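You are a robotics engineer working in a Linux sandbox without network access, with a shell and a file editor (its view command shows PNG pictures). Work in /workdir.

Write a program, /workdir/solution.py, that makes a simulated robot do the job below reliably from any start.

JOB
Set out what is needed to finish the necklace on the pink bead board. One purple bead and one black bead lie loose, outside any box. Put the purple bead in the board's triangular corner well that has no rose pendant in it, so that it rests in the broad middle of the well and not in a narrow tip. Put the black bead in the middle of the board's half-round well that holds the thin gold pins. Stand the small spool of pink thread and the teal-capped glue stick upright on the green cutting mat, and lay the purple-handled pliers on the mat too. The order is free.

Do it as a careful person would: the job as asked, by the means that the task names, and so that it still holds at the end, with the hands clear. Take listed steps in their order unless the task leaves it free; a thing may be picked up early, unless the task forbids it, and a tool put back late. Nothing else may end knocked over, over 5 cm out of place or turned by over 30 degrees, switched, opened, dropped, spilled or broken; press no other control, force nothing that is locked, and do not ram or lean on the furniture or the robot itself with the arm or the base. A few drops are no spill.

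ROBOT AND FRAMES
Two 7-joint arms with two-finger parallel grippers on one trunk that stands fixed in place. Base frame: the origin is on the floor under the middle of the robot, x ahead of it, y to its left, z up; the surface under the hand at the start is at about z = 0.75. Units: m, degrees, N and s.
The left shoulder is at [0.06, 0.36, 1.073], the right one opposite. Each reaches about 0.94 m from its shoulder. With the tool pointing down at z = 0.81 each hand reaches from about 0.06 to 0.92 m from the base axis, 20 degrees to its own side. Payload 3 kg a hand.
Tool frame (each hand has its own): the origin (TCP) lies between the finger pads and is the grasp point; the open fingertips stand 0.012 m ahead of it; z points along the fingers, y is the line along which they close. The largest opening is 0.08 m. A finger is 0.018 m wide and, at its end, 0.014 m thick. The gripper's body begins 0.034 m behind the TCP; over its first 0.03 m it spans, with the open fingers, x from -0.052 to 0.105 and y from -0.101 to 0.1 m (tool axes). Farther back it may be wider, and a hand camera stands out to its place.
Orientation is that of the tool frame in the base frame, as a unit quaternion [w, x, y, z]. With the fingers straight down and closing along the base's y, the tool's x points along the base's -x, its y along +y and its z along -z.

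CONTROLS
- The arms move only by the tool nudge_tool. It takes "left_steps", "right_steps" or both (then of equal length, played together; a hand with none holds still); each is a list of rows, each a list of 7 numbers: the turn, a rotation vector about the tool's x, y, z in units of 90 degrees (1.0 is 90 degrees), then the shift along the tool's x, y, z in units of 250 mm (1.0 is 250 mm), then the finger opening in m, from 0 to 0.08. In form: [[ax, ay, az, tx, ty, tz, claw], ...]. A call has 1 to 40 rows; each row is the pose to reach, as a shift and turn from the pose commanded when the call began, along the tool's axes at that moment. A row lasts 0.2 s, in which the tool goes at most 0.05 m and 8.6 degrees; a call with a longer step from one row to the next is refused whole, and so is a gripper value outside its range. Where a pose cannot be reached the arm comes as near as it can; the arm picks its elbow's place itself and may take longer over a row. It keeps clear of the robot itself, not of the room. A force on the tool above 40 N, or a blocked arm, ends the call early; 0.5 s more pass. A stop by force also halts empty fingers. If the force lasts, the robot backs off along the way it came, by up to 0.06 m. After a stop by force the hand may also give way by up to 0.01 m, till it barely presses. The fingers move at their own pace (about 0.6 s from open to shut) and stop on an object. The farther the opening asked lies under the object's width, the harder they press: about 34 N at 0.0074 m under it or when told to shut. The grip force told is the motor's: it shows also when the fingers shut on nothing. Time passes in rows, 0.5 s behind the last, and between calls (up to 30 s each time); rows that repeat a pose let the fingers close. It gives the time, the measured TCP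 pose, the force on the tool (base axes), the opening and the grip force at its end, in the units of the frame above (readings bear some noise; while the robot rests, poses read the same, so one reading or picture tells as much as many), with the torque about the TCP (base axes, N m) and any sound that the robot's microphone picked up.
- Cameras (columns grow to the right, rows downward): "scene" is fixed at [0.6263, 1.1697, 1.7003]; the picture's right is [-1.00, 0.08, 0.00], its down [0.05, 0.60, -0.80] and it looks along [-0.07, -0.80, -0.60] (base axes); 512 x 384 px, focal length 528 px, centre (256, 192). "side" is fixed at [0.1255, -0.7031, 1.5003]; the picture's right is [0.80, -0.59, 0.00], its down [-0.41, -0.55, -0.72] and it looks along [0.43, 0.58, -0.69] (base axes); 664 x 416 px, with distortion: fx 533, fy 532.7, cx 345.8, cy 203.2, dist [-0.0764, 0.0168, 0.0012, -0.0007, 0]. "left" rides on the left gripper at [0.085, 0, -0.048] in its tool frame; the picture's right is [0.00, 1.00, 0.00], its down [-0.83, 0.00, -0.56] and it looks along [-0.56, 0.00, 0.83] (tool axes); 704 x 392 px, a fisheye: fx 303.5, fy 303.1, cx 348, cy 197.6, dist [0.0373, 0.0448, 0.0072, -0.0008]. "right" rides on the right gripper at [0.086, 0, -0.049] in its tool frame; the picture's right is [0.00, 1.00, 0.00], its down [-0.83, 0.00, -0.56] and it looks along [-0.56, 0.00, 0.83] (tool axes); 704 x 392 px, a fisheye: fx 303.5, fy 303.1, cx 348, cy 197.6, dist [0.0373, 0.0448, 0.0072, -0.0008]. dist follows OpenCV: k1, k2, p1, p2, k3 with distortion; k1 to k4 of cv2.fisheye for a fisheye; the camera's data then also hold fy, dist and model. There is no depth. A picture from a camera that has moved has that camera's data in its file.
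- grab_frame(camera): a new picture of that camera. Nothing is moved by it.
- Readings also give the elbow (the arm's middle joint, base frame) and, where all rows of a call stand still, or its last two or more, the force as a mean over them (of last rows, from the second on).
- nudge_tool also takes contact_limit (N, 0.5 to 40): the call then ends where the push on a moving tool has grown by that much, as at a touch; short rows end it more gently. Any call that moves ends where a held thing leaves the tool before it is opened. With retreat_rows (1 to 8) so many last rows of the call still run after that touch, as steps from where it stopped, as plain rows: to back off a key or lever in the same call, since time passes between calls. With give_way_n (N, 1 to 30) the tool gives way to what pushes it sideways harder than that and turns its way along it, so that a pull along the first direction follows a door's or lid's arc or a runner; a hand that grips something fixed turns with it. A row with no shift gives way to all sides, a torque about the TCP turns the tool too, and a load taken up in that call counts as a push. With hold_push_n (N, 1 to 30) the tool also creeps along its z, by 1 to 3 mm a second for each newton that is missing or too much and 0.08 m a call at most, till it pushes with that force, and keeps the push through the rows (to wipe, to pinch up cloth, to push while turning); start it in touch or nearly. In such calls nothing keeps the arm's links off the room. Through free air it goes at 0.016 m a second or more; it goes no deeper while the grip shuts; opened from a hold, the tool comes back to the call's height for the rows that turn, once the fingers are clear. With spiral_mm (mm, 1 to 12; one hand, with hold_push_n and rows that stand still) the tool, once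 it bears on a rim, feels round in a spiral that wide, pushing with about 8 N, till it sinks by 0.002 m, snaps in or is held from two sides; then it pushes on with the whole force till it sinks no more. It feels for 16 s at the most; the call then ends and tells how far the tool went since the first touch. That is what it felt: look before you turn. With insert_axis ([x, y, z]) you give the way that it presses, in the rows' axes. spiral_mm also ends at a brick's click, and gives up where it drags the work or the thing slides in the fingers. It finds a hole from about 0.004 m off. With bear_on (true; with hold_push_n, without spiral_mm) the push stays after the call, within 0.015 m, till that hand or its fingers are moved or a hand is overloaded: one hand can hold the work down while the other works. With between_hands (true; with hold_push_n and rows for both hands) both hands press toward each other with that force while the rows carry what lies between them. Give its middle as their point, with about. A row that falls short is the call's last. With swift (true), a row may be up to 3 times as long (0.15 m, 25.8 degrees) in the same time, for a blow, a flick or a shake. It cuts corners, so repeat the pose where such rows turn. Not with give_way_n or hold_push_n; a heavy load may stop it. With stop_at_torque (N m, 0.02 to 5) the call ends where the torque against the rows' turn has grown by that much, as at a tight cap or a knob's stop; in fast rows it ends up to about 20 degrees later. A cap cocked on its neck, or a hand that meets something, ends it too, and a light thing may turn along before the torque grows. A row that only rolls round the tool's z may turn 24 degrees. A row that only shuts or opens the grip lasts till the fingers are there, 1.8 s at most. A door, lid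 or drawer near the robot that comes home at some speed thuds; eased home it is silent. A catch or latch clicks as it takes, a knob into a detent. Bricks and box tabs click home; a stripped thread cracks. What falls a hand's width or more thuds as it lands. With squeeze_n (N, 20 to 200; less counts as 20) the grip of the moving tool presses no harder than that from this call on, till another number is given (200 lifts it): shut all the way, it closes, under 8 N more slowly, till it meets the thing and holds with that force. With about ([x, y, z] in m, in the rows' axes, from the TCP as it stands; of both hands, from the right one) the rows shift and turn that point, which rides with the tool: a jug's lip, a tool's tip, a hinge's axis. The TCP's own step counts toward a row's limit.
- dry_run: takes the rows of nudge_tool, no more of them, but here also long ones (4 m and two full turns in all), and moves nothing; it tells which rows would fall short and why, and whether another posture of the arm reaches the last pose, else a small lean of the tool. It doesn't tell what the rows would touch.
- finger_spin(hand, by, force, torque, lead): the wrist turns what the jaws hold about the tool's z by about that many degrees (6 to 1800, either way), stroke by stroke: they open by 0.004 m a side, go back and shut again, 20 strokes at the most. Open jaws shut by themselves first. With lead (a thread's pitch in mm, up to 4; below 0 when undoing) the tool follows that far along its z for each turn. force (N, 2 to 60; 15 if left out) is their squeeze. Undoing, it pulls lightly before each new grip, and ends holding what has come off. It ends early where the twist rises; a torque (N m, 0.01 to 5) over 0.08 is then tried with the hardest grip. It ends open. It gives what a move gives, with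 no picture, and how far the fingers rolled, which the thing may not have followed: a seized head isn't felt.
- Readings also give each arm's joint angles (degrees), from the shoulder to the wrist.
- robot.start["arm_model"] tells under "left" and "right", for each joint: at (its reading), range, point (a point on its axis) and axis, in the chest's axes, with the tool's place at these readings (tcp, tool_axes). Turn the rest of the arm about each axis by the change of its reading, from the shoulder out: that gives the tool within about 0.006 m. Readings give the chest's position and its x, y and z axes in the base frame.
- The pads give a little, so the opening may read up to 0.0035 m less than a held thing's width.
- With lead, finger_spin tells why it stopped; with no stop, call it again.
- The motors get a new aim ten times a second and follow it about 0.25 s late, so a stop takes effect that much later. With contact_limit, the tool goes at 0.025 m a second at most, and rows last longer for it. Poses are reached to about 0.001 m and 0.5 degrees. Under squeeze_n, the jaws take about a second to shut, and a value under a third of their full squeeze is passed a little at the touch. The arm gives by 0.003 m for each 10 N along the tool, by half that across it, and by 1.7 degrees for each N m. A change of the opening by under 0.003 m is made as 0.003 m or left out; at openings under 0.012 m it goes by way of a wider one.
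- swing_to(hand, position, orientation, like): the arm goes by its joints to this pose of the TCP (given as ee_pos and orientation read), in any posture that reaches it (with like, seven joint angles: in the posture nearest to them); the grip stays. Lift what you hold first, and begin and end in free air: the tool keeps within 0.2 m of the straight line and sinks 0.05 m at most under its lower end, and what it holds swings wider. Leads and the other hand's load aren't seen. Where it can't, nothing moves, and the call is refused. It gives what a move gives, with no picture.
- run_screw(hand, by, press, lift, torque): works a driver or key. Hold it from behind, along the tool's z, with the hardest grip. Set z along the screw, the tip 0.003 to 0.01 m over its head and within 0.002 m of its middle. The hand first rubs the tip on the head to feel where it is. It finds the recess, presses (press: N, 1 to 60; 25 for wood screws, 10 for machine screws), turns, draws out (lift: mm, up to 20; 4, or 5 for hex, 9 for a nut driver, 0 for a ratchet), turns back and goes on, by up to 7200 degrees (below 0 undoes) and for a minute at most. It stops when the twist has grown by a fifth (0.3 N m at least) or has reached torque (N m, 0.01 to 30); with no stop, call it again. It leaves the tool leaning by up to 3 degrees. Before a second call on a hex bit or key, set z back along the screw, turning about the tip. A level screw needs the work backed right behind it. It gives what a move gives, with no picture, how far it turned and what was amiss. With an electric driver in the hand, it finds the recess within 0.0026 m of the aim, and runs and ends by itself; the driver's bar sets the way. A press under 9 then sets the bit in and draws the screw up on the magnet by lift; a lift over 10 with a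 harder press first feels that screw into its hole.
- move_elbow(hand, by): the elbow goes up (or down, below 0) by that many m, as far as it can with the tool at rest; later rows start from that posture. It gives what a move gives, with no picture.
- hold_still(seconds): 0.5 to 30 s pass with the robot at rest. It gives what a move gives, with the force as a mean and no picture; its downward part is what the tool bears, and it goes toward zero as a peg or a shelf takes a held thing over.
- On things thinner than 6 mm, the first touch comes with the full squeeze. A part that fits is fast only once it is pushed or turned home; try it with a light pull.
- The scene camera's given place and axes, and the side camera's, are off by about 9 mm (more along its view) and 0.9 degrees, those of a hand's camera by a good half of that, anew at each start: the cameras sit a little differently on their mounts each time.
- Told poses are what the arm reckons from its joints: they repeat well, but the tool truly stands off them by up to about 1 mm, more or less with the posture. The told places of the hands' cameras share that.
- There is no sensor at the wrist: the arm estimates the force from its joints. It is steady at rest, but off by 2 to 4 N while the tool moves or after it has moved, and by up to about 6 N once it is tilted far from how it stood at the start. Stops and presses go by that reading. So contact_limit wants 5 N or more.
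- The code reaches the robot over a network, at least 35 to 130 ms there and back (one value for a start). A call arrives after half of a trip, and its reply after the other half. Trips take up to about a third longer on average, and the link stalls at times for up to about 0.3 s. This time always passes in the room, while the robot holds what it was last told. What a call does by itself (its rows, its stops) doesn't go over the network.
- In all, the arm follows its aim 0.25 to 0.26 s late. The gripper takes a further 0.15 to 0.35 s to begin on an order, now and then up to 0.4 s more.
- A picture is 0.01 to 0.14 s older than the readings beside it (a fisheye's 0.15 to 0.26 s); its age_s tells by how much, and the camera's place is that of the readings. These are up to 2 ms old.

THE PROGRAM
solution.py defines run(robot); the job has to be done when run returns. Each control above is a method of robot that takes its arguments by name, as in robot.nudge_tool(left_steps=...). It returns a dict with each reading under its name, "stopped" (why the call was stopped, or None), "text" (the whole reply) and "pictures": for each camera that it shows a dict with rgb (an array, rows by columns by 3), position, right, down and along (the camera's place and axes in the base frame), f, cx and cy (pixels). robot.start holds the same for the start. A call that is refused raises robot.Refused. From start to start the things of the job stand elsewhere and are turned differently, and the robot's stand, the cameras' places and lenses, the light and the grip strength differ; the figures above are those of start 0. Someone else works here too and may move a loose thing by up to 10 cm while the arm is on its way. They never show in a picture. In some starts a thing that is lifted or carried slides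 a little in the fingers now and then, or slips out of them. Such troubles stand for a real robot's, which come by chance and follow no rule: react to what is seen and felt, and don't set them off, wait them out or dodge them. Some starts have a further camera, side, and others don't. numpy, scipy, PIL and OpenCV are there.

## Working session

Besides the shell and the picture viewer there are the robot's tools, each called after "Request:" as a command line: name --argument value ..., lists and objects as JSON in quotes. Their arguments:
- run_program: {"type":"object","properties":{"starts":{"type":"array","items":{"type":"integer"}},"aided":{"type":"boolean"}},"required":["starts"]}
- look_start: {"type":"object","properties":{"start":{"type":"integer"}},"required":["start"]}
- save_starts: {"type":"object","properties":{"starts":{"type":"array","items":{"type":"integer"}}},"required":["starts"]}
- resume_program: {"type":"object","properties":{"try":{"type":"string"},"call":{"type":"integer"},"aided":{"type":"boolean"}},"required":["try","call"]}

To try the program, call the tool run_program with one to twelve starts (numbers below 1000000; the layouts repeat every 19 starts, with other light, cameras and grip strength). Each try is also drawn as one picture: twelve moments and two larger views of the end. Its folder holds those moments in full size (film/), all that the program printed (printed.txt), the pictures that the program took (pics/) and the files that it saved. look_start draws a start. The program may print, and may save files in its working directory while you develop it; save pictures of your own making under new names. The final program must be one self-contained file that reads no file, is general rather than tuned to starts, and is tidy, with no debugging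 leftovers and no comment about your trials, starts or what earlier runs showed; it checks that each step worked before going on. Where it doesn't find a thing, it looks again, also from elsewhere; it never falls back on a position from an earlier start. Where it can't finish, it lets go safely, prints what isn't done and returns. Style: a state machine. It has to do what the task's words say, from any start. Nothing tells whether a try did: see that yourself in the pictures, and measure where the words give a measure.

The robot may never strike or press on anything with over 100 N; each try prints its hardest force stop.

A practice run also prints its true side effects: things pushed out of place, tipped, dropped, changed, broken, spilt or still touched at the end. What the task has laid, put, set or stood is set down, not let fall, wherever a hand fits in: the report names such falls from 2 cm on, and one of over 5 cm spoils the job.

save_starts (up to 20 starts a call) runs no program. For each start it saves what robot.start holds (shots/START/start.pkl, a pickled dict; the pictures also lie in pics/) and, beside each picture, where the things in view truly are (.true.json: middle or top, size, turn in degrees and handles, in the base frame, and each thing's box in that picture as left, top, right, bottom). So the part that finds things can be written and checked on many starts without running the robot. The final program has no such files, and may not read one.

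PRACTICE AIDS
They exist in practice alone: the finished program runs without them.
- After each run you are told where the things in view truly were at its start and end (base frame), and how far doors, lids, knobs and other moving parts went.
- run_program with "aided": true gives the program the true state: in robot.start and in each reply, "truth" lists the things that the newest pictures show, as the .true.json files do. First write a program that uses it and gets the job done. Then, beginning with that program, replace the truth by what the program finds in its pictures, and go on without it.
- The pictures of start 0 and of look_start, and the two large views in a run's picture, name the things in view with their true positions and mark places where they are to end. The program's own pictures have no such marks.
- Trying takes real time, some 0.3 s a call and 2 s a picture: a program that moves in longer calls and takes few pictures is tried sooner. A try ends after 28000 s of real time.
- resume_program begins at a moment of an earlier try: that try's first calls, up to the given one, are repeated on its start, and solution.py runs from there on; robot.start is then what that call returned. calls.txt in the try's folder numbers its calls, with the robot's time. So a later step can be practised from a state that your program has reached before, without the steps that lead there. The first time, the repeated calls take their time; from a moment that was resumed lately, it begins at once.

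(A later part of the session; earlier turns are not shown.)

```bash
cd /workdir && wc -l src/* && cat src/10_head.py src/70_arm.py
```

```text
   29 src/10_head.py
   72 src/20_geom.py
   44 src/25_colour.py
  173 src/30_cam.py
  161 src/40_forms.py
  153 src/50_find.py
  210 src/60_bench.py
  188 src/70_arm.py
  188 src/80_plan.py
  339 src/90_job.py
 1557 total
"""Set out the beads and tools for the necklace.

Everything is found with the hand cameras, which are first calibrated on the cutting mat.
A state machine then takes one thing at a time: find, plan, grasp, carry, set down, check.
Units are metres, degrees and newtons, in the robot's base frame.
"""
import itertools
from contextlib import suppress
from dataclasses import dataclass, field
from enum import Enum, auto

import cv2
import numpy as np
from scipy import ndimage, optimize
from scipy.spatial.distance import cdist
from scipy.spatial.transform import Rotation

cv2.setNumThreads(1)

# Heights of the surfaces.
TABLE = 0.750
MAT = TABLE + 0.003
WELL_FLOOR = MAT + 0.002
BOARD = MAT + 0.013
CLUTTER = TABLE + 0.04          # allowed for whatever else stands about

OPEN = 0.08                     # of the fingers
WORK_AREA = ((0.1, -0.85), (1.15, 0.85))



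# ---------------------------------------------------------------- the arms

# A pose is [x, y, z, yaw, lean] of the TCP. At yaw 0 the camera is on the robot's side of the
# hand, and a positive lean points the fingers away from the camera.
FINGERTIP = 0.012
TRANSIT = TABLE + 0.17          # an empty hand passes over everything at this height
TOUCH = 6.0
CAMERA_PLACE, CAMERA_ALONG = np.array([0.085, 0, -0.048]), np.array([-0.56, 0, 0.83])
HAND = np.concatenate([block(0.012, (-0.024, 0.024), (-0.101, 0.101), (-0.034, -0.034)),
                       block(0.012, (0.036, 0.105), (-0.05, 0.05), (-0.035, -0.035)),
                       block(0.012, (-0.052, -0.036), (-0.05, 0.05), (-0.042, -0.042)),
                       *(at_height(ring(0.06, 16), z) for z in np.arange(-0.26, -0.06, 0.025))])

# Poses of the left hand, mirrored for the right one: its rest, and two ways to look over the table.
REST = (0.35, 0.55, 1.0, 0, 0)
REST_JOINTS = [0, -25, 0, 155, 0, 50, 0]
SWEEPS = (((0.40, 0.45, 1.0, 0, -15), (0.40, 0.12, 1.0, 0, -15), (0.62, 0.08, 1.0, 0, -15),
           (0.68, 0.05, 0.95, -55, -10), (0.66, 0.16, 0.95, 55, -10), (0.62, 0.40, 1.0, 0, -15)),
          ((0.36, 0.62, 0.95, 25, -15), (0.36, 0.32, 0.95, -25, -20), (0.36, 0.04, 0.95, -25, -20),
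           (0.52, 0.02, 0.95, -40, -15), (0.70, 0.08, 0.97, -20, 0), (0.54, 0.24, 0.95, 30, -15),
           (0.68, 0.40, 0.97, 0, 0), (0.56, 0.58, 0.95, 20, -10)))


def finger_points(inner, opening):
    """The undersides of both fingers, and what they sweep between two openings."""
    tip = block(0.0045, (-0.009, 0.009), (inner / 2, opening / 2 + 0.014), (FINGERTIP, FINGERTIP))
    flank = block(0.007, (-0.0105, 0.0105), (0, 0), (-0.022, 0.005))
    flank[:, 1] = opening / 2 + np.interp(flank[:, 2], (-0.022, FINGERTIP), (0.026, 0.014))
    return np.concatenate([tip, flank, tip * [1, -1, 1], flank * [1, -1, 1]])


def tool_axes(poses):
    angles = poses[..., 3:].reshape(-1, 2) * [1, -1]
    axes = Rotation.from_euler("ZY", angles, degrees=True).as_matrix() * [-1, 1, -1]
    return axes.reshape(*poses.shape[:-1], 3, 3)


def carried(poses, points):
    """Where points of the tool frame are at each pose."""
    return poses[..., None, :3] + points @ np.swapaxes(tool_axes(poses), -1, -2)


def at_level(pose, z):
    return np.r_[pose[:2], z, pose[3:]]


def path_through(stations, step, turn):
    """Poses along straight lines from the first station through the others."""
    legs = []
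    for start, end in zip(stations, stations[1:]):
        change = end - start
        count = max(np.linalg.norm(change[:3]) / step, np.linalg.norm(change[3:]) / turn, 1)
        legs.append(np.linspace(start, end, int(np.ceil(count)) + 1)[1:])
    return np.concatenate(legs)


class Arm:
    """One arm with its gripper and its camera."""

    def __init__(self, robot, name):
        self.robot, self.name, self.reading = robot, name, robot.start
        self.mirror = np.array([1, 1, 1, 1, 1] if name == "left" else [1, -1, 1, -1, 1])
        self.shoulder = np.add(robot.start["chest position"],
                               robot.start["arm_model"][name]["point"][0])
        self.camera = Camera()
        self.opening = OPEN
        self.pose, self.axes = np.zeros(5), np.eye(3)
        self.follow_reading()

    @property
    def position(self):
        return np.array(self.reading[self.name + "_ee_pos"])

    @property
    def width(self):
        return self.reading[self.name + "_grip_width"]

    @property
    def wound_up(self):
        """Whether the upper arm or the forearm has rolled far, which costs reach."""
        joints = self.reading[self.name + "_joint angles"]
        return abs(joints[2]) > 35 or abs(joints[4]) > 75

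    def follow_reading(self, stopped=False):
        """Take the measured pose as the commanded one where the two have parted."""
        axes = Rotation.from_quat(np.roll(self.reading[self.name + "_orientation"], -1)).as_matrix()
        if stopped or np.linalg.norm(self.position - self.pose[:3]) > 0.0015:
            self.pose[:3] = self.position
        if Rotation.from_matrix(self.axes.T @ axes).magnitude() > np.radians(1):
            self.axes = axes
            self.pose[3] += wrap(heading(axes[:, 1]) - 90 - self.pose[3])
            self.pose[4] = np.degrees(np.arctan2(-axes[2, 0], -axes[2, 2]))

    def rows(self, path):
        turns = Rotation.from_matrix(self.axes.T @ tool_axes(path)).as_rotvec(degrees=True) / 90
        for before, turn in zip(turns, turns[1:]):
            if np.linalg.norm(turn - before) > 2:       # carry on past half a turn
                turn *= 1 - 4 / np.linalg.norm(turn)
        shifts = (path[:, :3] - self.pose[:3]) @ self.axes / 0.25
        return {self.name + "_steps": np.c_[turns, shifts, np.full(len(path), self.opening)].tolist()}

    def move(self, *stations, speed=0.22, settle=2, **options):
        """Go through the poses in straight lines; tell whether the arm got to the last one."""
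        path = path_through([self.pose, *stations], speed * 0.2, 7.0)
        parts = np.array_split(path, -(-len(path) // 24))
        parts[-1] = np.concatenate([parts[-1], np.tile(path[-1], (settle, 1))])
        for part in parts:
            self.reading = self.robot.nudge_tool(**self.rows(part), **options)
            stopped = self.reading["stopped"] is not None or not self.is_at(part[-1])
            row = np.linalg.norm(part[:, :3] - self.position, axis=1).argmin() if stopped else -1
            self.pose, self.axes = part[row].copy(), tool_axes(part[row])
            if stopped or part is parts[-1]:
                self.follow_reading(stopped)
            if stopped:
                return False
        return True

    def route(self, pose):
        """Stations that lead an empty hand over everything to a pose."""
        return [at_level(station, max(station[2], TRANSIT)) for station in (self.pose, pose)] + [pose]

    def travel(self, pose):
        """Take the empty hand to a pose, open; tell whether it got there."""
        if np.allclose(self.pose, pose, atol=0.002):
            return True
        above, *onward = self.route(pose)
        if self.pose[2] < TRANSIT - 0.005:
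            self.move(above, speed=0.12, settle=0)
        self.opening = OPEN
        return self.move(*onward)

    def is_at(self, pose):
        return np.linalg.norm(self.position - pose[:3]) < 0.008

    def rest(self):
        """Withdraw to the side, and there unwind the arm if it needs it."""
        pose = REST * self.mirror
        self.travel(pose)
        if not self.wound_up or self.pose[2] < TRANSIT - 0.005:
            return
        orientation = np.roll(Rotation.from_matrix(tool_axes(pose)).as_quat(), 1)
        with suppress(self.robot.Refused):
            self.reading = self.robot.swing_to(hand=self.name, position=pose[:3].tolist(),
                                               orientation=orientation.tolist(), like=REST_JOINTS)
            self.pose, self.axes = pose, tool_axes(pose)
            self.follow_reading()

    def grip(self, opening, **options):
        self.opening = opening
        self.move(self.pose, settle=4, **options)

    def lower(self, z, slack=0.0):
        """Go down to z, or up to `slack` below it, ever slower; tell whether something was touched."""
        for level, speed in ((z + 0.007, 0.2), (z + 0.002, 0.008), (z - slack, 0.003)):
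            if self.pose[2] > level and not self.move(at_level(self.pose, level), speed=speed,
                                                      settle=0, contact_limit=TOUCH):
                return True
        return False

    def look(self):
        return View(self.robot.grab_frame(camera=self.name)["pictures"][self.name], self.camera)

    def strain(self, poses):
        """A cost for poses near the ends of the arm's reach or its wrist's turn; infinite beyond."""
        along = tool_axes(poses)[..., 2]
        offset = poses[..., :3] - 0.207 * along - self.shoulder
        axial = (offset * along).sum(-1)
        radial = np.linalg.norm(offset - axial[..., None] * along, axis=-1)
        stretch = np.hypot(radial - 0.088, axial)
        bearing = np.degrees(np.arctan2(*np.moveaxis(poses[..., 1::-1] - self.shoulder[1::-1], -1, 0)))
        turn = self.mirror[3] * (poses[..., 3] - bearing)
        cost = 3 * ramp(stretch, 0.67, 0.71) + 3 * ramp(stretch, 0.27, 0.19) + np.abs(turn) / 150
        return np.where((stretch < 0.709) & (turn > -190) & (turn < 100), cost, np.inf)

    def can_follow(self, stations):
        reply = self.robot.dry_run(**self.rows(path_through([self.pose, *stations], 0.2, 45)))
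        return not any("fall short" in key for key in reply)

    def viewpoint(self, point, swing, height=0.24):
        """A pose from which the camera sees a point from above, swung round it by an angle."""
        yaw = heading(point - self.shoulder) + swing
        poses = np.array([[0, 0, 0, yaw, lean] for lean in (-15, -8, 0, 8, 16)], float)
        along = tool_axes(poses) @ CAMERA_ALONG
        poses[:, :3] = point + along * height / along[:, 2:] - tool_axes(poses) @ CAMERA_PLACE
        poses[:, 2] = np.maximum(poses[:, 2], TRANSIT)
        return poses[np.argmin(np.minimum(self.strain(poses), 100) + 0.2 * np.arange(len(poses)))]
```

```bash
cd /workdir && cat src/80_plan.py src/90_job.py
```

```text
# ---------------------------------------------------------------- planning

YAWS = np.arange(-240, 241, 15)
BEAD_LEANS = (0, -7, 7, -14, 14, -21, -28)
BEAD_SHIFTS = (0, -0.0025, 0.0025, -0.005, 0.005, -0.0075, 0.0075)
TIP_GAP = 0.0004                # under the fingertips at a grasp
WELL_GAP = 0.0015               # under the fingertips when a bead is let go
CARRY_GAP = 0.012               # under what is carried


@dataclass
class Plan:
    arm: Arm
    pick: np.ndarray
    put: np.ndarray
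    path: np.ndarray            # from above the pick to above the put
    opening: float
    goal: Sighting
    cost: float

    @property
    def stations(self):
        return [*self.arm.route(self.pick), *self.path[:-1:8], self.path[-1], self.put]


def cheapest(costs, count, groups=None):
    """Indices of the lowest finite costs, at most one of each group."""
    order = np.argsort(costs)
    if groups is not None:
        order = order[np.sort(np.unique(groups[order], return_index=True)[1])]
    return [index for index in order[:count] if np.isfinite(costs[index])]


def crowding(relief, poses, fingers, least=0.002):
    """A cost for poses at which the hand comes near other things; infinite if too near."""
    fingers, hand = carried(poses, fingers), carried(poses, HAND)
    cost = np.zeros(len(poses))
    for margin, weight in ((least, np.inf), (0.002, 5), (0.004, 3), (0.008, 2), (0.014, 1), (0.024, 0.5)):
        gap = -relief.rise(hand, margin + 0.004)
        cost[(relief.rise(fingers, margin) > 0) | (gap < 0.003 + margin / 2)] += weight
    return cost


def picks(thing, arm, relief, relay):
    """The best ways for an arm to take a thing, as (cost, pose, opening).

    For a relay, a bead may be pinched by the very tips or edges, as next to the mat or a wall.
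    """
    seen, form = thing.seen, thing.seen.form
    yaws, leans, shifts = YAWS, (0,), (0,)
    margin = 0 if relay and form is BEAD else 0.002
    if form is BEAD:
        leans, shifts = BEAD_LEANS, BEAD_SHIFTS
    elif form.righting and not relay:
        yaws = seen.yaw + 180 + np.arange(-360, 361, 360 if form is GLUE_FALLEN else 180)
        leans = (10, 0) if form is GLUE_FALLEN else (20,)
    elif not form.round:
        yaws = seen.yaw + np.arange(-360, 361, 180)
    found = []
    for rank, opening in enumerate(form.openings):
        poses = np.array([np.r_[seen.grip + np.r_[turn2(yaw) @ [shift, 0], 0], yaw, lean]
                          for yaw, lean, shift in itertools.product(yaws, leans, shifts)])
        fingers = finger_points(form.width[1], opening)
        cost = arm.strain(poses) + 1.5 * rank + np.abs(poses[:, 4] - leans[0]) / 10
        poses[:, 2] += np.clip(relief.rise(carried(poses, fingers), margin) + TIP_GAP, 0, 0.005)
        if form is BEAD:
            centre = np.einsum("ni,nij->nj", seen.world([0, 0, BEAD_RADIUS]) - poses[:, :3], tool_axes(poses))
            depth = FINGERTIP - centre[:, 2]
            cost += 1500 * (BEAD_RADIUS - depth) + 400 * np.abs(centre[:, 0])
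            least_depth, most_aside = (0.0004, 0.008) if relay else (0.002, 0.006)
            cost[(depth < least_depth) | (np.abs(centre[:, 0]) > most_aside)] = np.inf
        else:
            cost += 1000 * (poses[:, 2] - seen.grip[2])
        for missed in thing.missed:
            cost += 2.0 * (np.abs(wrap(poses[:, 3] - missed[3], 180)) < 20)
        cost += crowding(relief, poses, fingers, margin)
        found += [(cost[index], poses[index], opening) for index in cheapest(cost, 2, poses[:, 3])]
    return sorted(found, key=lambda option: option[0])[:3]


def spots(form, surface, relief, bench, keep_clear, arms):
    """Free places for a thing on the mat or the table that the arms reach, as (cost, sighting)."""
    grid = bench.grid
    free = (np.abs(relief.widened[0] - surface) < 1e-4) & (grid.points[..., 0] > bench.edge + 0.05)
    room = ndimage.distance_transform_edt(free) * grid.cell
    costs = np.where(room > 0.004, 8 * ramp(room, 0.022, 0.004), np.inf)
    costs += 12 * np.abs(grid.points[..., 0] - (bench.edge + 0.18))
    for point in keep_clear:
        costs += 6 * ramp(np.linalg.norm(grid.points - point[:2], axis=-1), 0.09 + 1.3 * form.height, 0)

    places = at_height(grid.points[::5, ::5][room[::5, ::5] > 0.01], surface)
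    above = np.c_[places + [0, 0, form.grip[1]], np.zeros((len(places), 2))]
    places = places[np.all([np.isfinite(arm.strain(above)) for arm in arms], axis=0)]
    foot = np.unique(form.body[:, :2].round(3), axis=0)
    found = []
    for yaw in (0,) if form.round else range(-180, 180, 15):
        cost = costs[grid.index(places[:, None, :2] + foot @ turn2(yaw).T)].max(1)
        found += [(cost[index], Sighting(form, places[index], yaw))
                  for index in cheapest(cost, 80 if form.round else 8)]
    return found


def puts(thing, arm, pick, opening, goals, relief):
    """The best ways to set a thing down that was taken at a pose, as (cost, pose, goal)."""
    seen, form = thing.seen, thing.seen.form
    held = (seen.body - pick[:3]) @ tool_axes(pick)
    middle = (seen.world([[0, 0, form.height / 2]]) - pick[:3]) @ tool_axes(pick)
    options = []
    for cost, goal in goals:
        if form is BEAD:
            yaws, leans = YAWS, BEAD_LEANS + (21, 28)
        elif goal.form.round:
            yaws, leans = YAWS, pick[4] - np.array(form.righting or [0])
        else:
            yaws, leans = pick[3] + goal.yaw - seen.yaw + np.array([-360, 0, 360]), (0,)
        options += itertools.product([cost], [goal], yaws, leans)
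    if not options:
        return []
    places = np.array([goal.place for _, goal, _, _ in options])
    poses = np.array([[0, 0, 0, yaw, lean] for _, _, yaw, lean in options], float)
    poses[:, :3] = places - np.c_[carried(poses, middle)[:, 0, :2], carried(poses, held)[..., 2].min(1)]

    cost = np.array([option[0] for option in options]) + arm.strain(poses)
    cost += np.abs(poses[:, 3] - pick[3]) / 150 + 3 * np.linalg.norm(poses[:, :2] - pick[:2], axis=1)
    for unreached in thing.unreached:
        cost += 6.0 * (np.abs(poses - unreached) < [0.03, 0.03, np.inf, 40, 5]).all(1)
    kept = np.array(cheapest(cost, 600), int)
    if not len(kept):
        return []
    poses, cost = poses[kept], cost[kept]
    fingers = finger_points(form.width[0], form.openings[1] if form is BEAD else opening)
    if form is BEAD:
        fall = np.maximum(relief.rise(carried(poses, fingers), 0.002) + WELL_GAP, 0)
        poses[:, 2] += fall
        cost += np.where(fall < 0.018, 400 * fall, np.inf) + np.abs(poses[:, 4]) / 20
    cost += crowding(relief, poses, fingers)
    return [(cost[index], poses[index], options[kept[index]][1])
            for index in cheapest(cost, 3, poses[:, 3])]


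def carry_path(seen, pick, put, relief):
    """Poses at which the hand and its load pass low over everything between pick and put."""
    held = (seen.body - pick[:3]) @ tool_axes(pick)
    path = path_through([at_level(pick, 0), at_level(pick, 0), at_level(put, 0)], 0.012, 4)
    points = np.concatenate([held, HAND, finger_points(0, seen.form.width[1])])
    needed = relief.rise(carried(path, points), 0.014) + CARRY_GAP
    needed[[0, -1]] = np.maximum(needed[[0, -1]], [pick[2] + CARRY_GAP, put[2]])
    rows = np.arange(len(path))
    path[:, 2] = (needed - 0.008 * np.abs(rows - rows[:, None])).max(1)
    return path


def shift_in_hand(view, pose, seen, pick):
    """How a thing has slid and swung in the fingers, as a change of the pose that took it."""
    shifts = np.array([[0, 0, slide, 0, swing] for slide in np.arange(-0.006, 0.042, 0.001)
                       for swing in range(-40, 41, 2)])
    facing = Sighting(seen.form, at_height(pick, seen.place[2]), pick[3] + 180)
    scores = 0
    for name, weight, points in seen.form.side:
        held = (facing.world(points) - (pick + shifts)[:, None, :3]) @ tool_axes(pick + shifts)
        scores = scores + weight * view.sample(name, carried(pose, held)).mean(1)
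    return shifts[scores.argmax()] * (scores.max() > 0.6)


def plans(thing, others, arms, bench, relay):
    """Ways to bring a thing to its place, or else to a spot that all arms reach; the best first."""
    relief = bench.relief(others)
    keep_clear = [bench.well("pins"), bench.well("corner")] + [other.grip for other in others]
    form, found = thing.forms[0], []
    for arm in arms:
        options = picks(thing, arm, relief, relay)
        if not options:
            continue
        if relay:
            goals = spots(thing.seen.form, TABLE, relief, bench, keep_clear, arms)
        elif thing.well:
            goals = [(0.0, Sighting(form, bench.well(thing.well)))]
        else:
            goals = spots(form, MAT, relief, bench, keep_clear, [arm])
        for pick_cost, pick, opening in options:
            for put_cost, put, goal in puts(thing, arm, pick, opening, goals, relief):
                path = carry_path(thing.seen, pick, put, relief)
                cost = (pick_cost + put_cost + 100 * (path[:, 2].max() - pick[2])
                        + 3 * distance(arm.pose, pick))
                found.append(Plan(arm, pick, put, path, opening, goal, cost))
    return sorted(found, key=lambda plan: plan.cost)


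# ---------------------------------------------------------------- the job

MAX_TRIES = 9
TRIES_IN_A_ROW = 3
WELL_TOLERANCE = {"corner": (0.010, 0.010), "pins": (0.013, 0.026)}


class State(Enum):
    SURVEY = auto()
    CHART = auto()
    CHOOSE = auto()
    FIND = auto()
    PLAN = auto()
    APPROACH = auto()
    GRASP = auto()
    LIFT = auto()
    CARRY = auto()
    SET_DOWN = auto()
    PUT_BACK = auto()
    CHECK = auto()
    REVIEW = auto()
    FINISH = auto()
    END = auto()


class Job:
    """The state machine. Each state is a method that returns the next state."""

    def __init__(self, robot):
        self.arms = [Arm(robot, "right"), Arm(robot, "left")]
        self.things = [
            Thing("glue stick", (GLUE_UPRIGHT, GLUE_FALLEN)),
            Thing("pliers", PLIERS),
            Thing("spool of thread", (SPOOL_UPRIGHT, SPOOL_FALLEN)),
            Thing("purple bead", (BEAD,), "purple", "corner"),
            Thing("black bead", (BEAD,), "black", "pins"),
        ]
        self.sweeps_left = list(SWEEPS)
        self.views = {arm: [] for arm in self.arms}
        self.sighted = []                   # the arms whose cameras are calibrated
        self.bench = self.thing = self.course = self.doubted = None
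        self.holding = self.reviewed = False

    def run(self):
        state = State.SURVEY
        while state is not State.END:
            try:
                state = getattr(self, state.name.lower())()
            except Exception as error:
                print(f"Stopped in {state.name}: {error!r}")
                for thing in self.things:
                    thing.tries = MAX_TRIES
                self.reviewed = True
                state = (State.END if state is State.FINISH else
                         State.PUT_BACK if self.holding and state is not State.PUT_BACK else State.FINISH)
        for thing in self.things:
            if not thing.done:
                print(f"Not done: putting the {thing.name} in place.")

    # -- looking

    def use(self, arm):
        """Get the other arm out of this one's way, and this one into a good posture."""
        for other in self.arms:
            if other is not arm or other.wound_up:
                other.rest()
        return arm

    def views_from(self, arm, poses):
        views = []
        for pose in poses:
            self.use(arm).travel(pose)
            views.append(arm.look())
        return views

    def sweep(self, arm, poses):
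        return self.views_from(arm, np.array(poses) * arm.mirror)

    def look_at(self, point, swings=(-30, 30)):
        """Views of a point from different sides, by the arm that sees it more easily from above."""
        def viewpoints(arm):
            poses = [arm.viewpoint(point, swing) for swing in swings]
            return np.array(sorted(poses, key=lambda pose: abs(pose[3] - arm.pose[3])))

        def effort(arm):
            poses = viewpoints(arm)
            return np.mean(np.minimum(arm.strain(poses), 9) + poses[:, 4] / 10) + distance(arm.pose, point)

        arm = min(self.sighted, key=effort)
        return self.views_from(arm, viewpoints(arm))

    def others(self, thing):
        return [other.seen for other in self.things if other is not thing and other.seen]

    def spot(self, thing, views, near=None, radius=None):
        """Where the views show a thing, apart from the others; the busy board needs a better match."""
        taken = [other.body[:, :2] for other in self.others(thing)]

        def allowed(sighting):
            if any(cdist([sighting.place[:2]], foot).min() < 0.006 for foot in taken):
                return False
            expected = near is not None and distance(sighting.place, near) < 0.03
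            return expected or sighting.score > 0.85 or self.bench.board.depth(sighting.place) < 0

        return best_sighting(thing, views, self.bench, near, radius, allowed)

    def inspect(self, thing, place):
        """Look for a thing round a place, and then straight at it; tell whether it was found."""
        for _ in range(3):
            point = at_height(place, TABLE + thing.forms[0].height / 2)
            views = self.look_at(point)
            if distance(place, self.bench.board.middle) < BOARD_HALF.max():
                self.bench.board = fit_board(views, self.bench.board, 0.01) or self.bench.board
            seen = self.spot(thing, views, place, 0.2)
            if not seen:
                views += self.look_at(point, (-75, 75))
                seen = self.spot(thing, views, place, 0.2)
            if not seen:
                return False
            if distance(seen.place, place) < 0.04:
                thing.seen = seen
                self.bench.chart(views, [seen])
                return True
            place = seen.place
        return False

    def locate(self, thing):
        """Look for a thing where it was last, and then all over the table."""
        if thing.seen and self.inspect(thing, thing.seen.place):
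            return True
        for poses in reversed(SWEEPS):
            views = [view for arm in self.sighted for view in self.sweep(arm, poses)]
            self.bench.chart(views, [])
            seen = self.spot(thing, views)
            if seen and self.inspect(thing, seen.place):
                return True
        thing.seen = None
        return False

    def in_place(self, thing):
        seen, board = thing.seen, self.bench.board
        if thing.well:
            offset = board.local(seen.place) - board.local(self.bench.well(thing.well))
            return bool((np.abs(offset) < WELL_TOLERANCE[thing.well]).all())
        return (not seen.form.righting and self.bench.mat.depth(seen.body).min() > 0.002
                and board.depth(seen.body).max() < 0)

    # -- states

    def survey(self):
        """Look over the table with each hand, and calibrate its camera on what it sees."""
        if not self.sweeps_left:
            print("The mat and the board could not be made out.")
            return State.FINISH
        poses = self.sweeps_left.pop(0)
        self.sighted = []
        for arm, views in self.views.items():
            views += self.sweep(arm, poses)
            arm.camera.balance(views)
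            if arm.camera.calibrate(views):
                self.sighted.append(arm)
        enough = len(self.arms) if self.sweeps_left else 1
        return State.CHART if len(self.sighted) >= enough else State.SURVEY

    def chart(self):
        """Make out the mat, the board with its wells, the things and the free room."""
        views = [view for arm in self.sighted for view in self.views[arm]]
        mat, board = find_mat(views), largest_plate(views, "board", WELL_FLOOR)
        if not (mat and board):
            return State.SURVEY
        close = self.look_at(at_height(board.middle - [0.06, 0], BOARD))
        views += close
        board = find_board(views)
        pendant = board and (pendant_side(close, board) or pendant_side(views, board))
        if not pendant:
            return State.SURVEY
        self.bench = Bench(find_table_edge(views, mat), mat, board, pendant)
        for thing in self.things:
            thing.seen = self.spot(thing, views)
        self.bench.chart(views, self.others(None))
        self.views.clear()
        return State.CHOOSE

    def choose(self):
        """Take the next thing in order; one that keeps failing waits for the others."""
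        pending = [thing for thing in self.things if not thing.done and thing.tries < MAX_TRIES]
        if not pending:
            return State.FINISH if self.reviewed else State.REVIEW
        self.thing = min(pending, key=lambda thing: thing.tries // TRIES_IN_A_ROW)
        self.thing.tries += 1
        return State.FIND

    def postpone(self):
        self.thing.tries += -self.thing.tries % TRIES_IN_A_ROW
        return State.CHOOSE

    def find(self):
        if not self.locate(self.thing):
            return self.postpone()
        self.thing.done = self.in_place(self.thing)
        return State.CHOOSE if self.thing.done else State.PLAN

    def plan(self):
        """Choose the arm, the grasp and the place; relay the thing if no arm can do it all."""
        for relay in (False, True):
            for plan in plans(self.thing, self.others(self.thing), self.sighted, self.bench, relay)[:12]:
                if self.use(plan.arm).can_follow(plan.stations):
                    self.course = plan
                    return State.APPROACH
        return self.postpone()

    def approach(self):
        """Hover over the thing and make sure that it is still there."""
        seen, arm = self.thing.seen, self.course.arm
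        hover = at_level(self.course.pick, seen.body[:, 2].max() + FINGERTIP + 0.05)
        if not arm.travel(np.r_[hover[:4], -15]):
            return State.CHOOSE
        there = any(map(seen.agreement, sightings(self.thing, arm.look(), self.bench, seen.place, 0.02)))
        found_there_anew = self.doubted is not None and distance(self.doubted, seen.place) < 0.002
        self.doubted = None if there else seen.place
        if not (there or found_there_anew):
            return State.CHOOSE
        arm.opening = self.course.opening
        return State.GRASP if arm.move(hover, settle=3) else State.CHOOSE

    def grasp(self):
        """Go down round the thing, feeling for the table if it is a bead, and close the fingers."""
        form, arm, pick = self.thing.seen.form, self.course.arm, self.course.pick
        arm.lower(pick[2], 0.004 if form is BEAD else 0)
        if arm.position[2] < pick[2] + 0.002:
            self.reviewed = False
            arm.grip(0, squeeze_n=form.squeeze)
            self.holding = form.width[0] < arm.width < form.width[1]
            if self.holding:
                return State.LIFT
            arm.grip(self.course.opening)
        self.thing.missed.append(pick)
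        return State.CHOOSE

    def still_held(self):
        """Feel whether the thing is in the fingers; if not, note where to look for it."""
        arm = self.course.arm
        if arm.reading["stopped"]:
            arm.grip(0)
        self.holding = arm.width > 0.002
        if not self.holding:
            self.thing.seen.place = at_height(arm.position, TABLE)
            self.thing.dropped = True
        return self.holding

    def load_has_shifted(self):
        """Look how the thing sits in the fingers, and allow for a shift in the pick and the put."""
        course, seen = self.course, self.thing.seen
        if not seen.form.side:
            return False
        shift = shift_in_hand(course.arm.look(), course.arm.pose, seen, course.pick)
        if shift[2] < 0.006 and abs(shift[4]) < 6:
            return False
        course.pick, course.put = course.pick + shift, course.put + shift
        return True

    def lift(self):
        """Lift the thing just clear; if it slides in the fingers, it has to be taken anew."""
        arrived = self.course.arm.move(self.course.path[0], speed=0.04)
        if not self.still_held():
            return State.CHOOSE
        return State.PUT_BACK if self.load_has_shifted() or not arrived else State.CARRY

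    def carry(self):
        """Take the thing over its place, and right it if it has swung in the fingers."""
        course, arm = self.course, self.course.arm
        arrived = arm.move(*course.path[1:])
        if not self.still_held():
            return State.CHOOSE
        if not arrived:
            self.thing.unreached.append(course.put)
            return State.PUT_BACK
        if self.load_has_shifted():
            self.hold_over(course.put)
        return State.SET_DOWN

    def hold_over(self, pose):
        arm = self.course.arm
        above = at_level(pose, max(arm.pose[2], pose[2] + 0.005))
        arm.move(at_level(arm.pose, above[2]), above, speed=0.04)

    def release(self, z):
        """Lower the thing until it is borne, or a bead as far as the fingers fit, and let go."""
        arm, bead = self.course.arm, self.thing.seen.form is BEAD
        slack = 0.008 if not bead else 0.005 if z - FINGERTIP < BOARD else 0.0
        for _ in range(3):
            before = arm.position[2]
            touched = arm.lower(z, slack)
            if not self.still_held():
                return False
            if not touched or arm.position[2] < z + 0.002 or before - arm.position[2] < 0.002:
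                break
        arm.grip(BEAD.openings[1] if bead else self.course.opening)
        self.holding = False
        return True

    def set_down(self):
        if not self.release(self.course.put[2]):
            return State.CHOOSE
        self.thing.seen = self.course.goal
        return State.CHECK

    def put_back(self):
        """Return the thing to where it was taken from."""
        course, arm = self.course, self.course.arm
        passed = np.linalg.norm((course.path - arm.pose) * [1, 1, 1, 0.003, 0.003], axis=1).argmin()
        if passed > 2:
            arm.move(*course.path[passed - 2::-1])
        self.hold_over(course.pick)
        self.release(course.pick[2])
        return State.CHOOSE

    def check(self):
        self.thing.done = self.locate(self.thing) and self.in_place(self.thing)
        return State.CHOOSE

    def review(self):
        """Look at everything once more; what is no longer in its place is done again."""
        for thing in reversed(self.things):
            if thing.done:
                thing.done = self.locate(thing) and self.in_place(thing)
        self.reviewed = True
        return State.CHOOSE

    def finish(self):
        for arm in self.arms:
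            arm.rest()
        return State.END


def run(robot):
    Job(robot).run()
```

```bash
cd /workdir && sed -n 104,122p runs/017_start54/log.txt | cut -c1-260; echo; sed -n 168,186p runs/017_start56/log.txt | cut -c1-260
```

```text
   #58 t=113.8 r n=12 [0.6051, -0.2595, 0.9303] w 0.0799 F [1.4, 0.2, 1.4] J [1, 18, 7, 114, 5, 60, 25]   
   #59 picture 22 right
   #60 t=116.9 r n=12 [0.6084, -0.2743, 0.9305] w 0.0799 F [1.7, 0.5, 0.1] J [0, 18, 11, 114, -12, 61, -21]   
   #61 picture 23 right
  spot pliers 2 views: (0, [0.6174, -0.2661, 0.75], -146.4, 0.97) err [0.2, 0.7]
  -> PLAN cpu 0.4
PLAN pliers
  plan right pick [0.5857, -0.2871, 0.7645, 33.6, 0.0] put [0.6731, -0.1031, 0.7675, -45.0, 0.0] level 0.7795 open 0.07200000000000001 goal [0.7, -0.13, 0.753] 135 cost 8.4
  -> APPROACH cpu 0.2
APPROACH pliers
   #63 t=119.5 r n=6 [0.586, -0.2872, 0.8294] w 0.0799 F [-0.5, -1.4, 2.0] J [0, 25, 9, 120, -13, 48, -14]   
   #64 picture 24 right
   #65 t=121.6 r n=6 [0.5859, -0.2873, 0.8294] w 0.072 F [0.7, -1.5, 0.4] J [-4, 21, 11, 130, -9, 28, -19]   
  -> GRASP cpu 0.2
GRASP pliers
      truth pliers [0.534, -0.317, 0.758] yaw -87.0 tilt 1
   #66 t=124.7 r n=2 [0.5861, -0.2876, 0.7758] w 0.072 F [0.6, 0.8, 4.0] J [-2, 29, 9, 129, -12, 22, -17] guard stopped in row 2 (right hand): the force on the tool changed by as much as was asked; the commanded pose now lies on the row's line, as far along as
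  -> CHOOSE cpu 0.0
CHOOSE pliers

  spot spool of thread 2 views: (0, [0.4266, 0.2248, 0.75], 0.0, 1.0) err [-0.4, -1.2]
  -> PLAN cpu 0.3
PLAN spool of thread
  plan left pick [0.4266, 0.2248, 0.776, -30.0, 0.0] put [0.58, 0.23, 0.779, -30.0, 0.0] level 0.791 open 0.056 goal [0.58, 0.23, 0.753] 0 cost 5.2
  -> APPROACH cpu 0.5
APPROACH spool of thread
   #89 t=167.3 l n=7 [0.4276, 0.2247, 0.8543] w 0.0802 F [1.5, 1.3, -1.9] J [3, 5, 16, 147, -5, 42, -4]   
   #90 picture 29 left
   #91 t=169.2 l n=6 [0.4276, 0.2254, 0.8553] w 0.0559 F [-0.3, -1.4, -0.5] J [3, 0, 16, 158, 0, 21, -10]   
  -> GRASP cpu 0.1
GRASP spool of thread
      truth thread spool [0.418, 0.146, 0.771] yaw -21.0 tilt 0
   #92 t=172.7 l n=2 [0.4275, 0.2249, 0.7829] w 0.0559 F [-0.5, -0.5, -2.1] J [8, 15, 8, 155, -14, 8, 0] guard  
   #93 t=174.0 l n=4 [0.4278, 0.225, 0.7777] w 0.0559 F [1.6, -0.4, -2.4] J [8, 16, 7, 155, -15, 8, 1] guard  
   #94 t=175.3 l n=4 [0.4277, 0.2246, 0.7757] w 0.0559 F [2.0, -0.6, -2.6] J [9, 17, 7, 155, -15, 7, 1] guard  
   #95 t=178.7 l n=5 [0.4277, 0.2246, 0.7757] w 0.0 F [1.9, -0.6, -2.7] J [9, 17, 7, 155, -15, 7, 1]   
   #96 t=180.8 l n=5 [0.4277, 0.2246, 0.7757] w 0.0555 F [2.0, -0.6, -2.6] J [9, 17, 7, 155, -15, 7, 1]   
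  -> CHOOSE cpu 0.0
CHOOSE spool of thread
```

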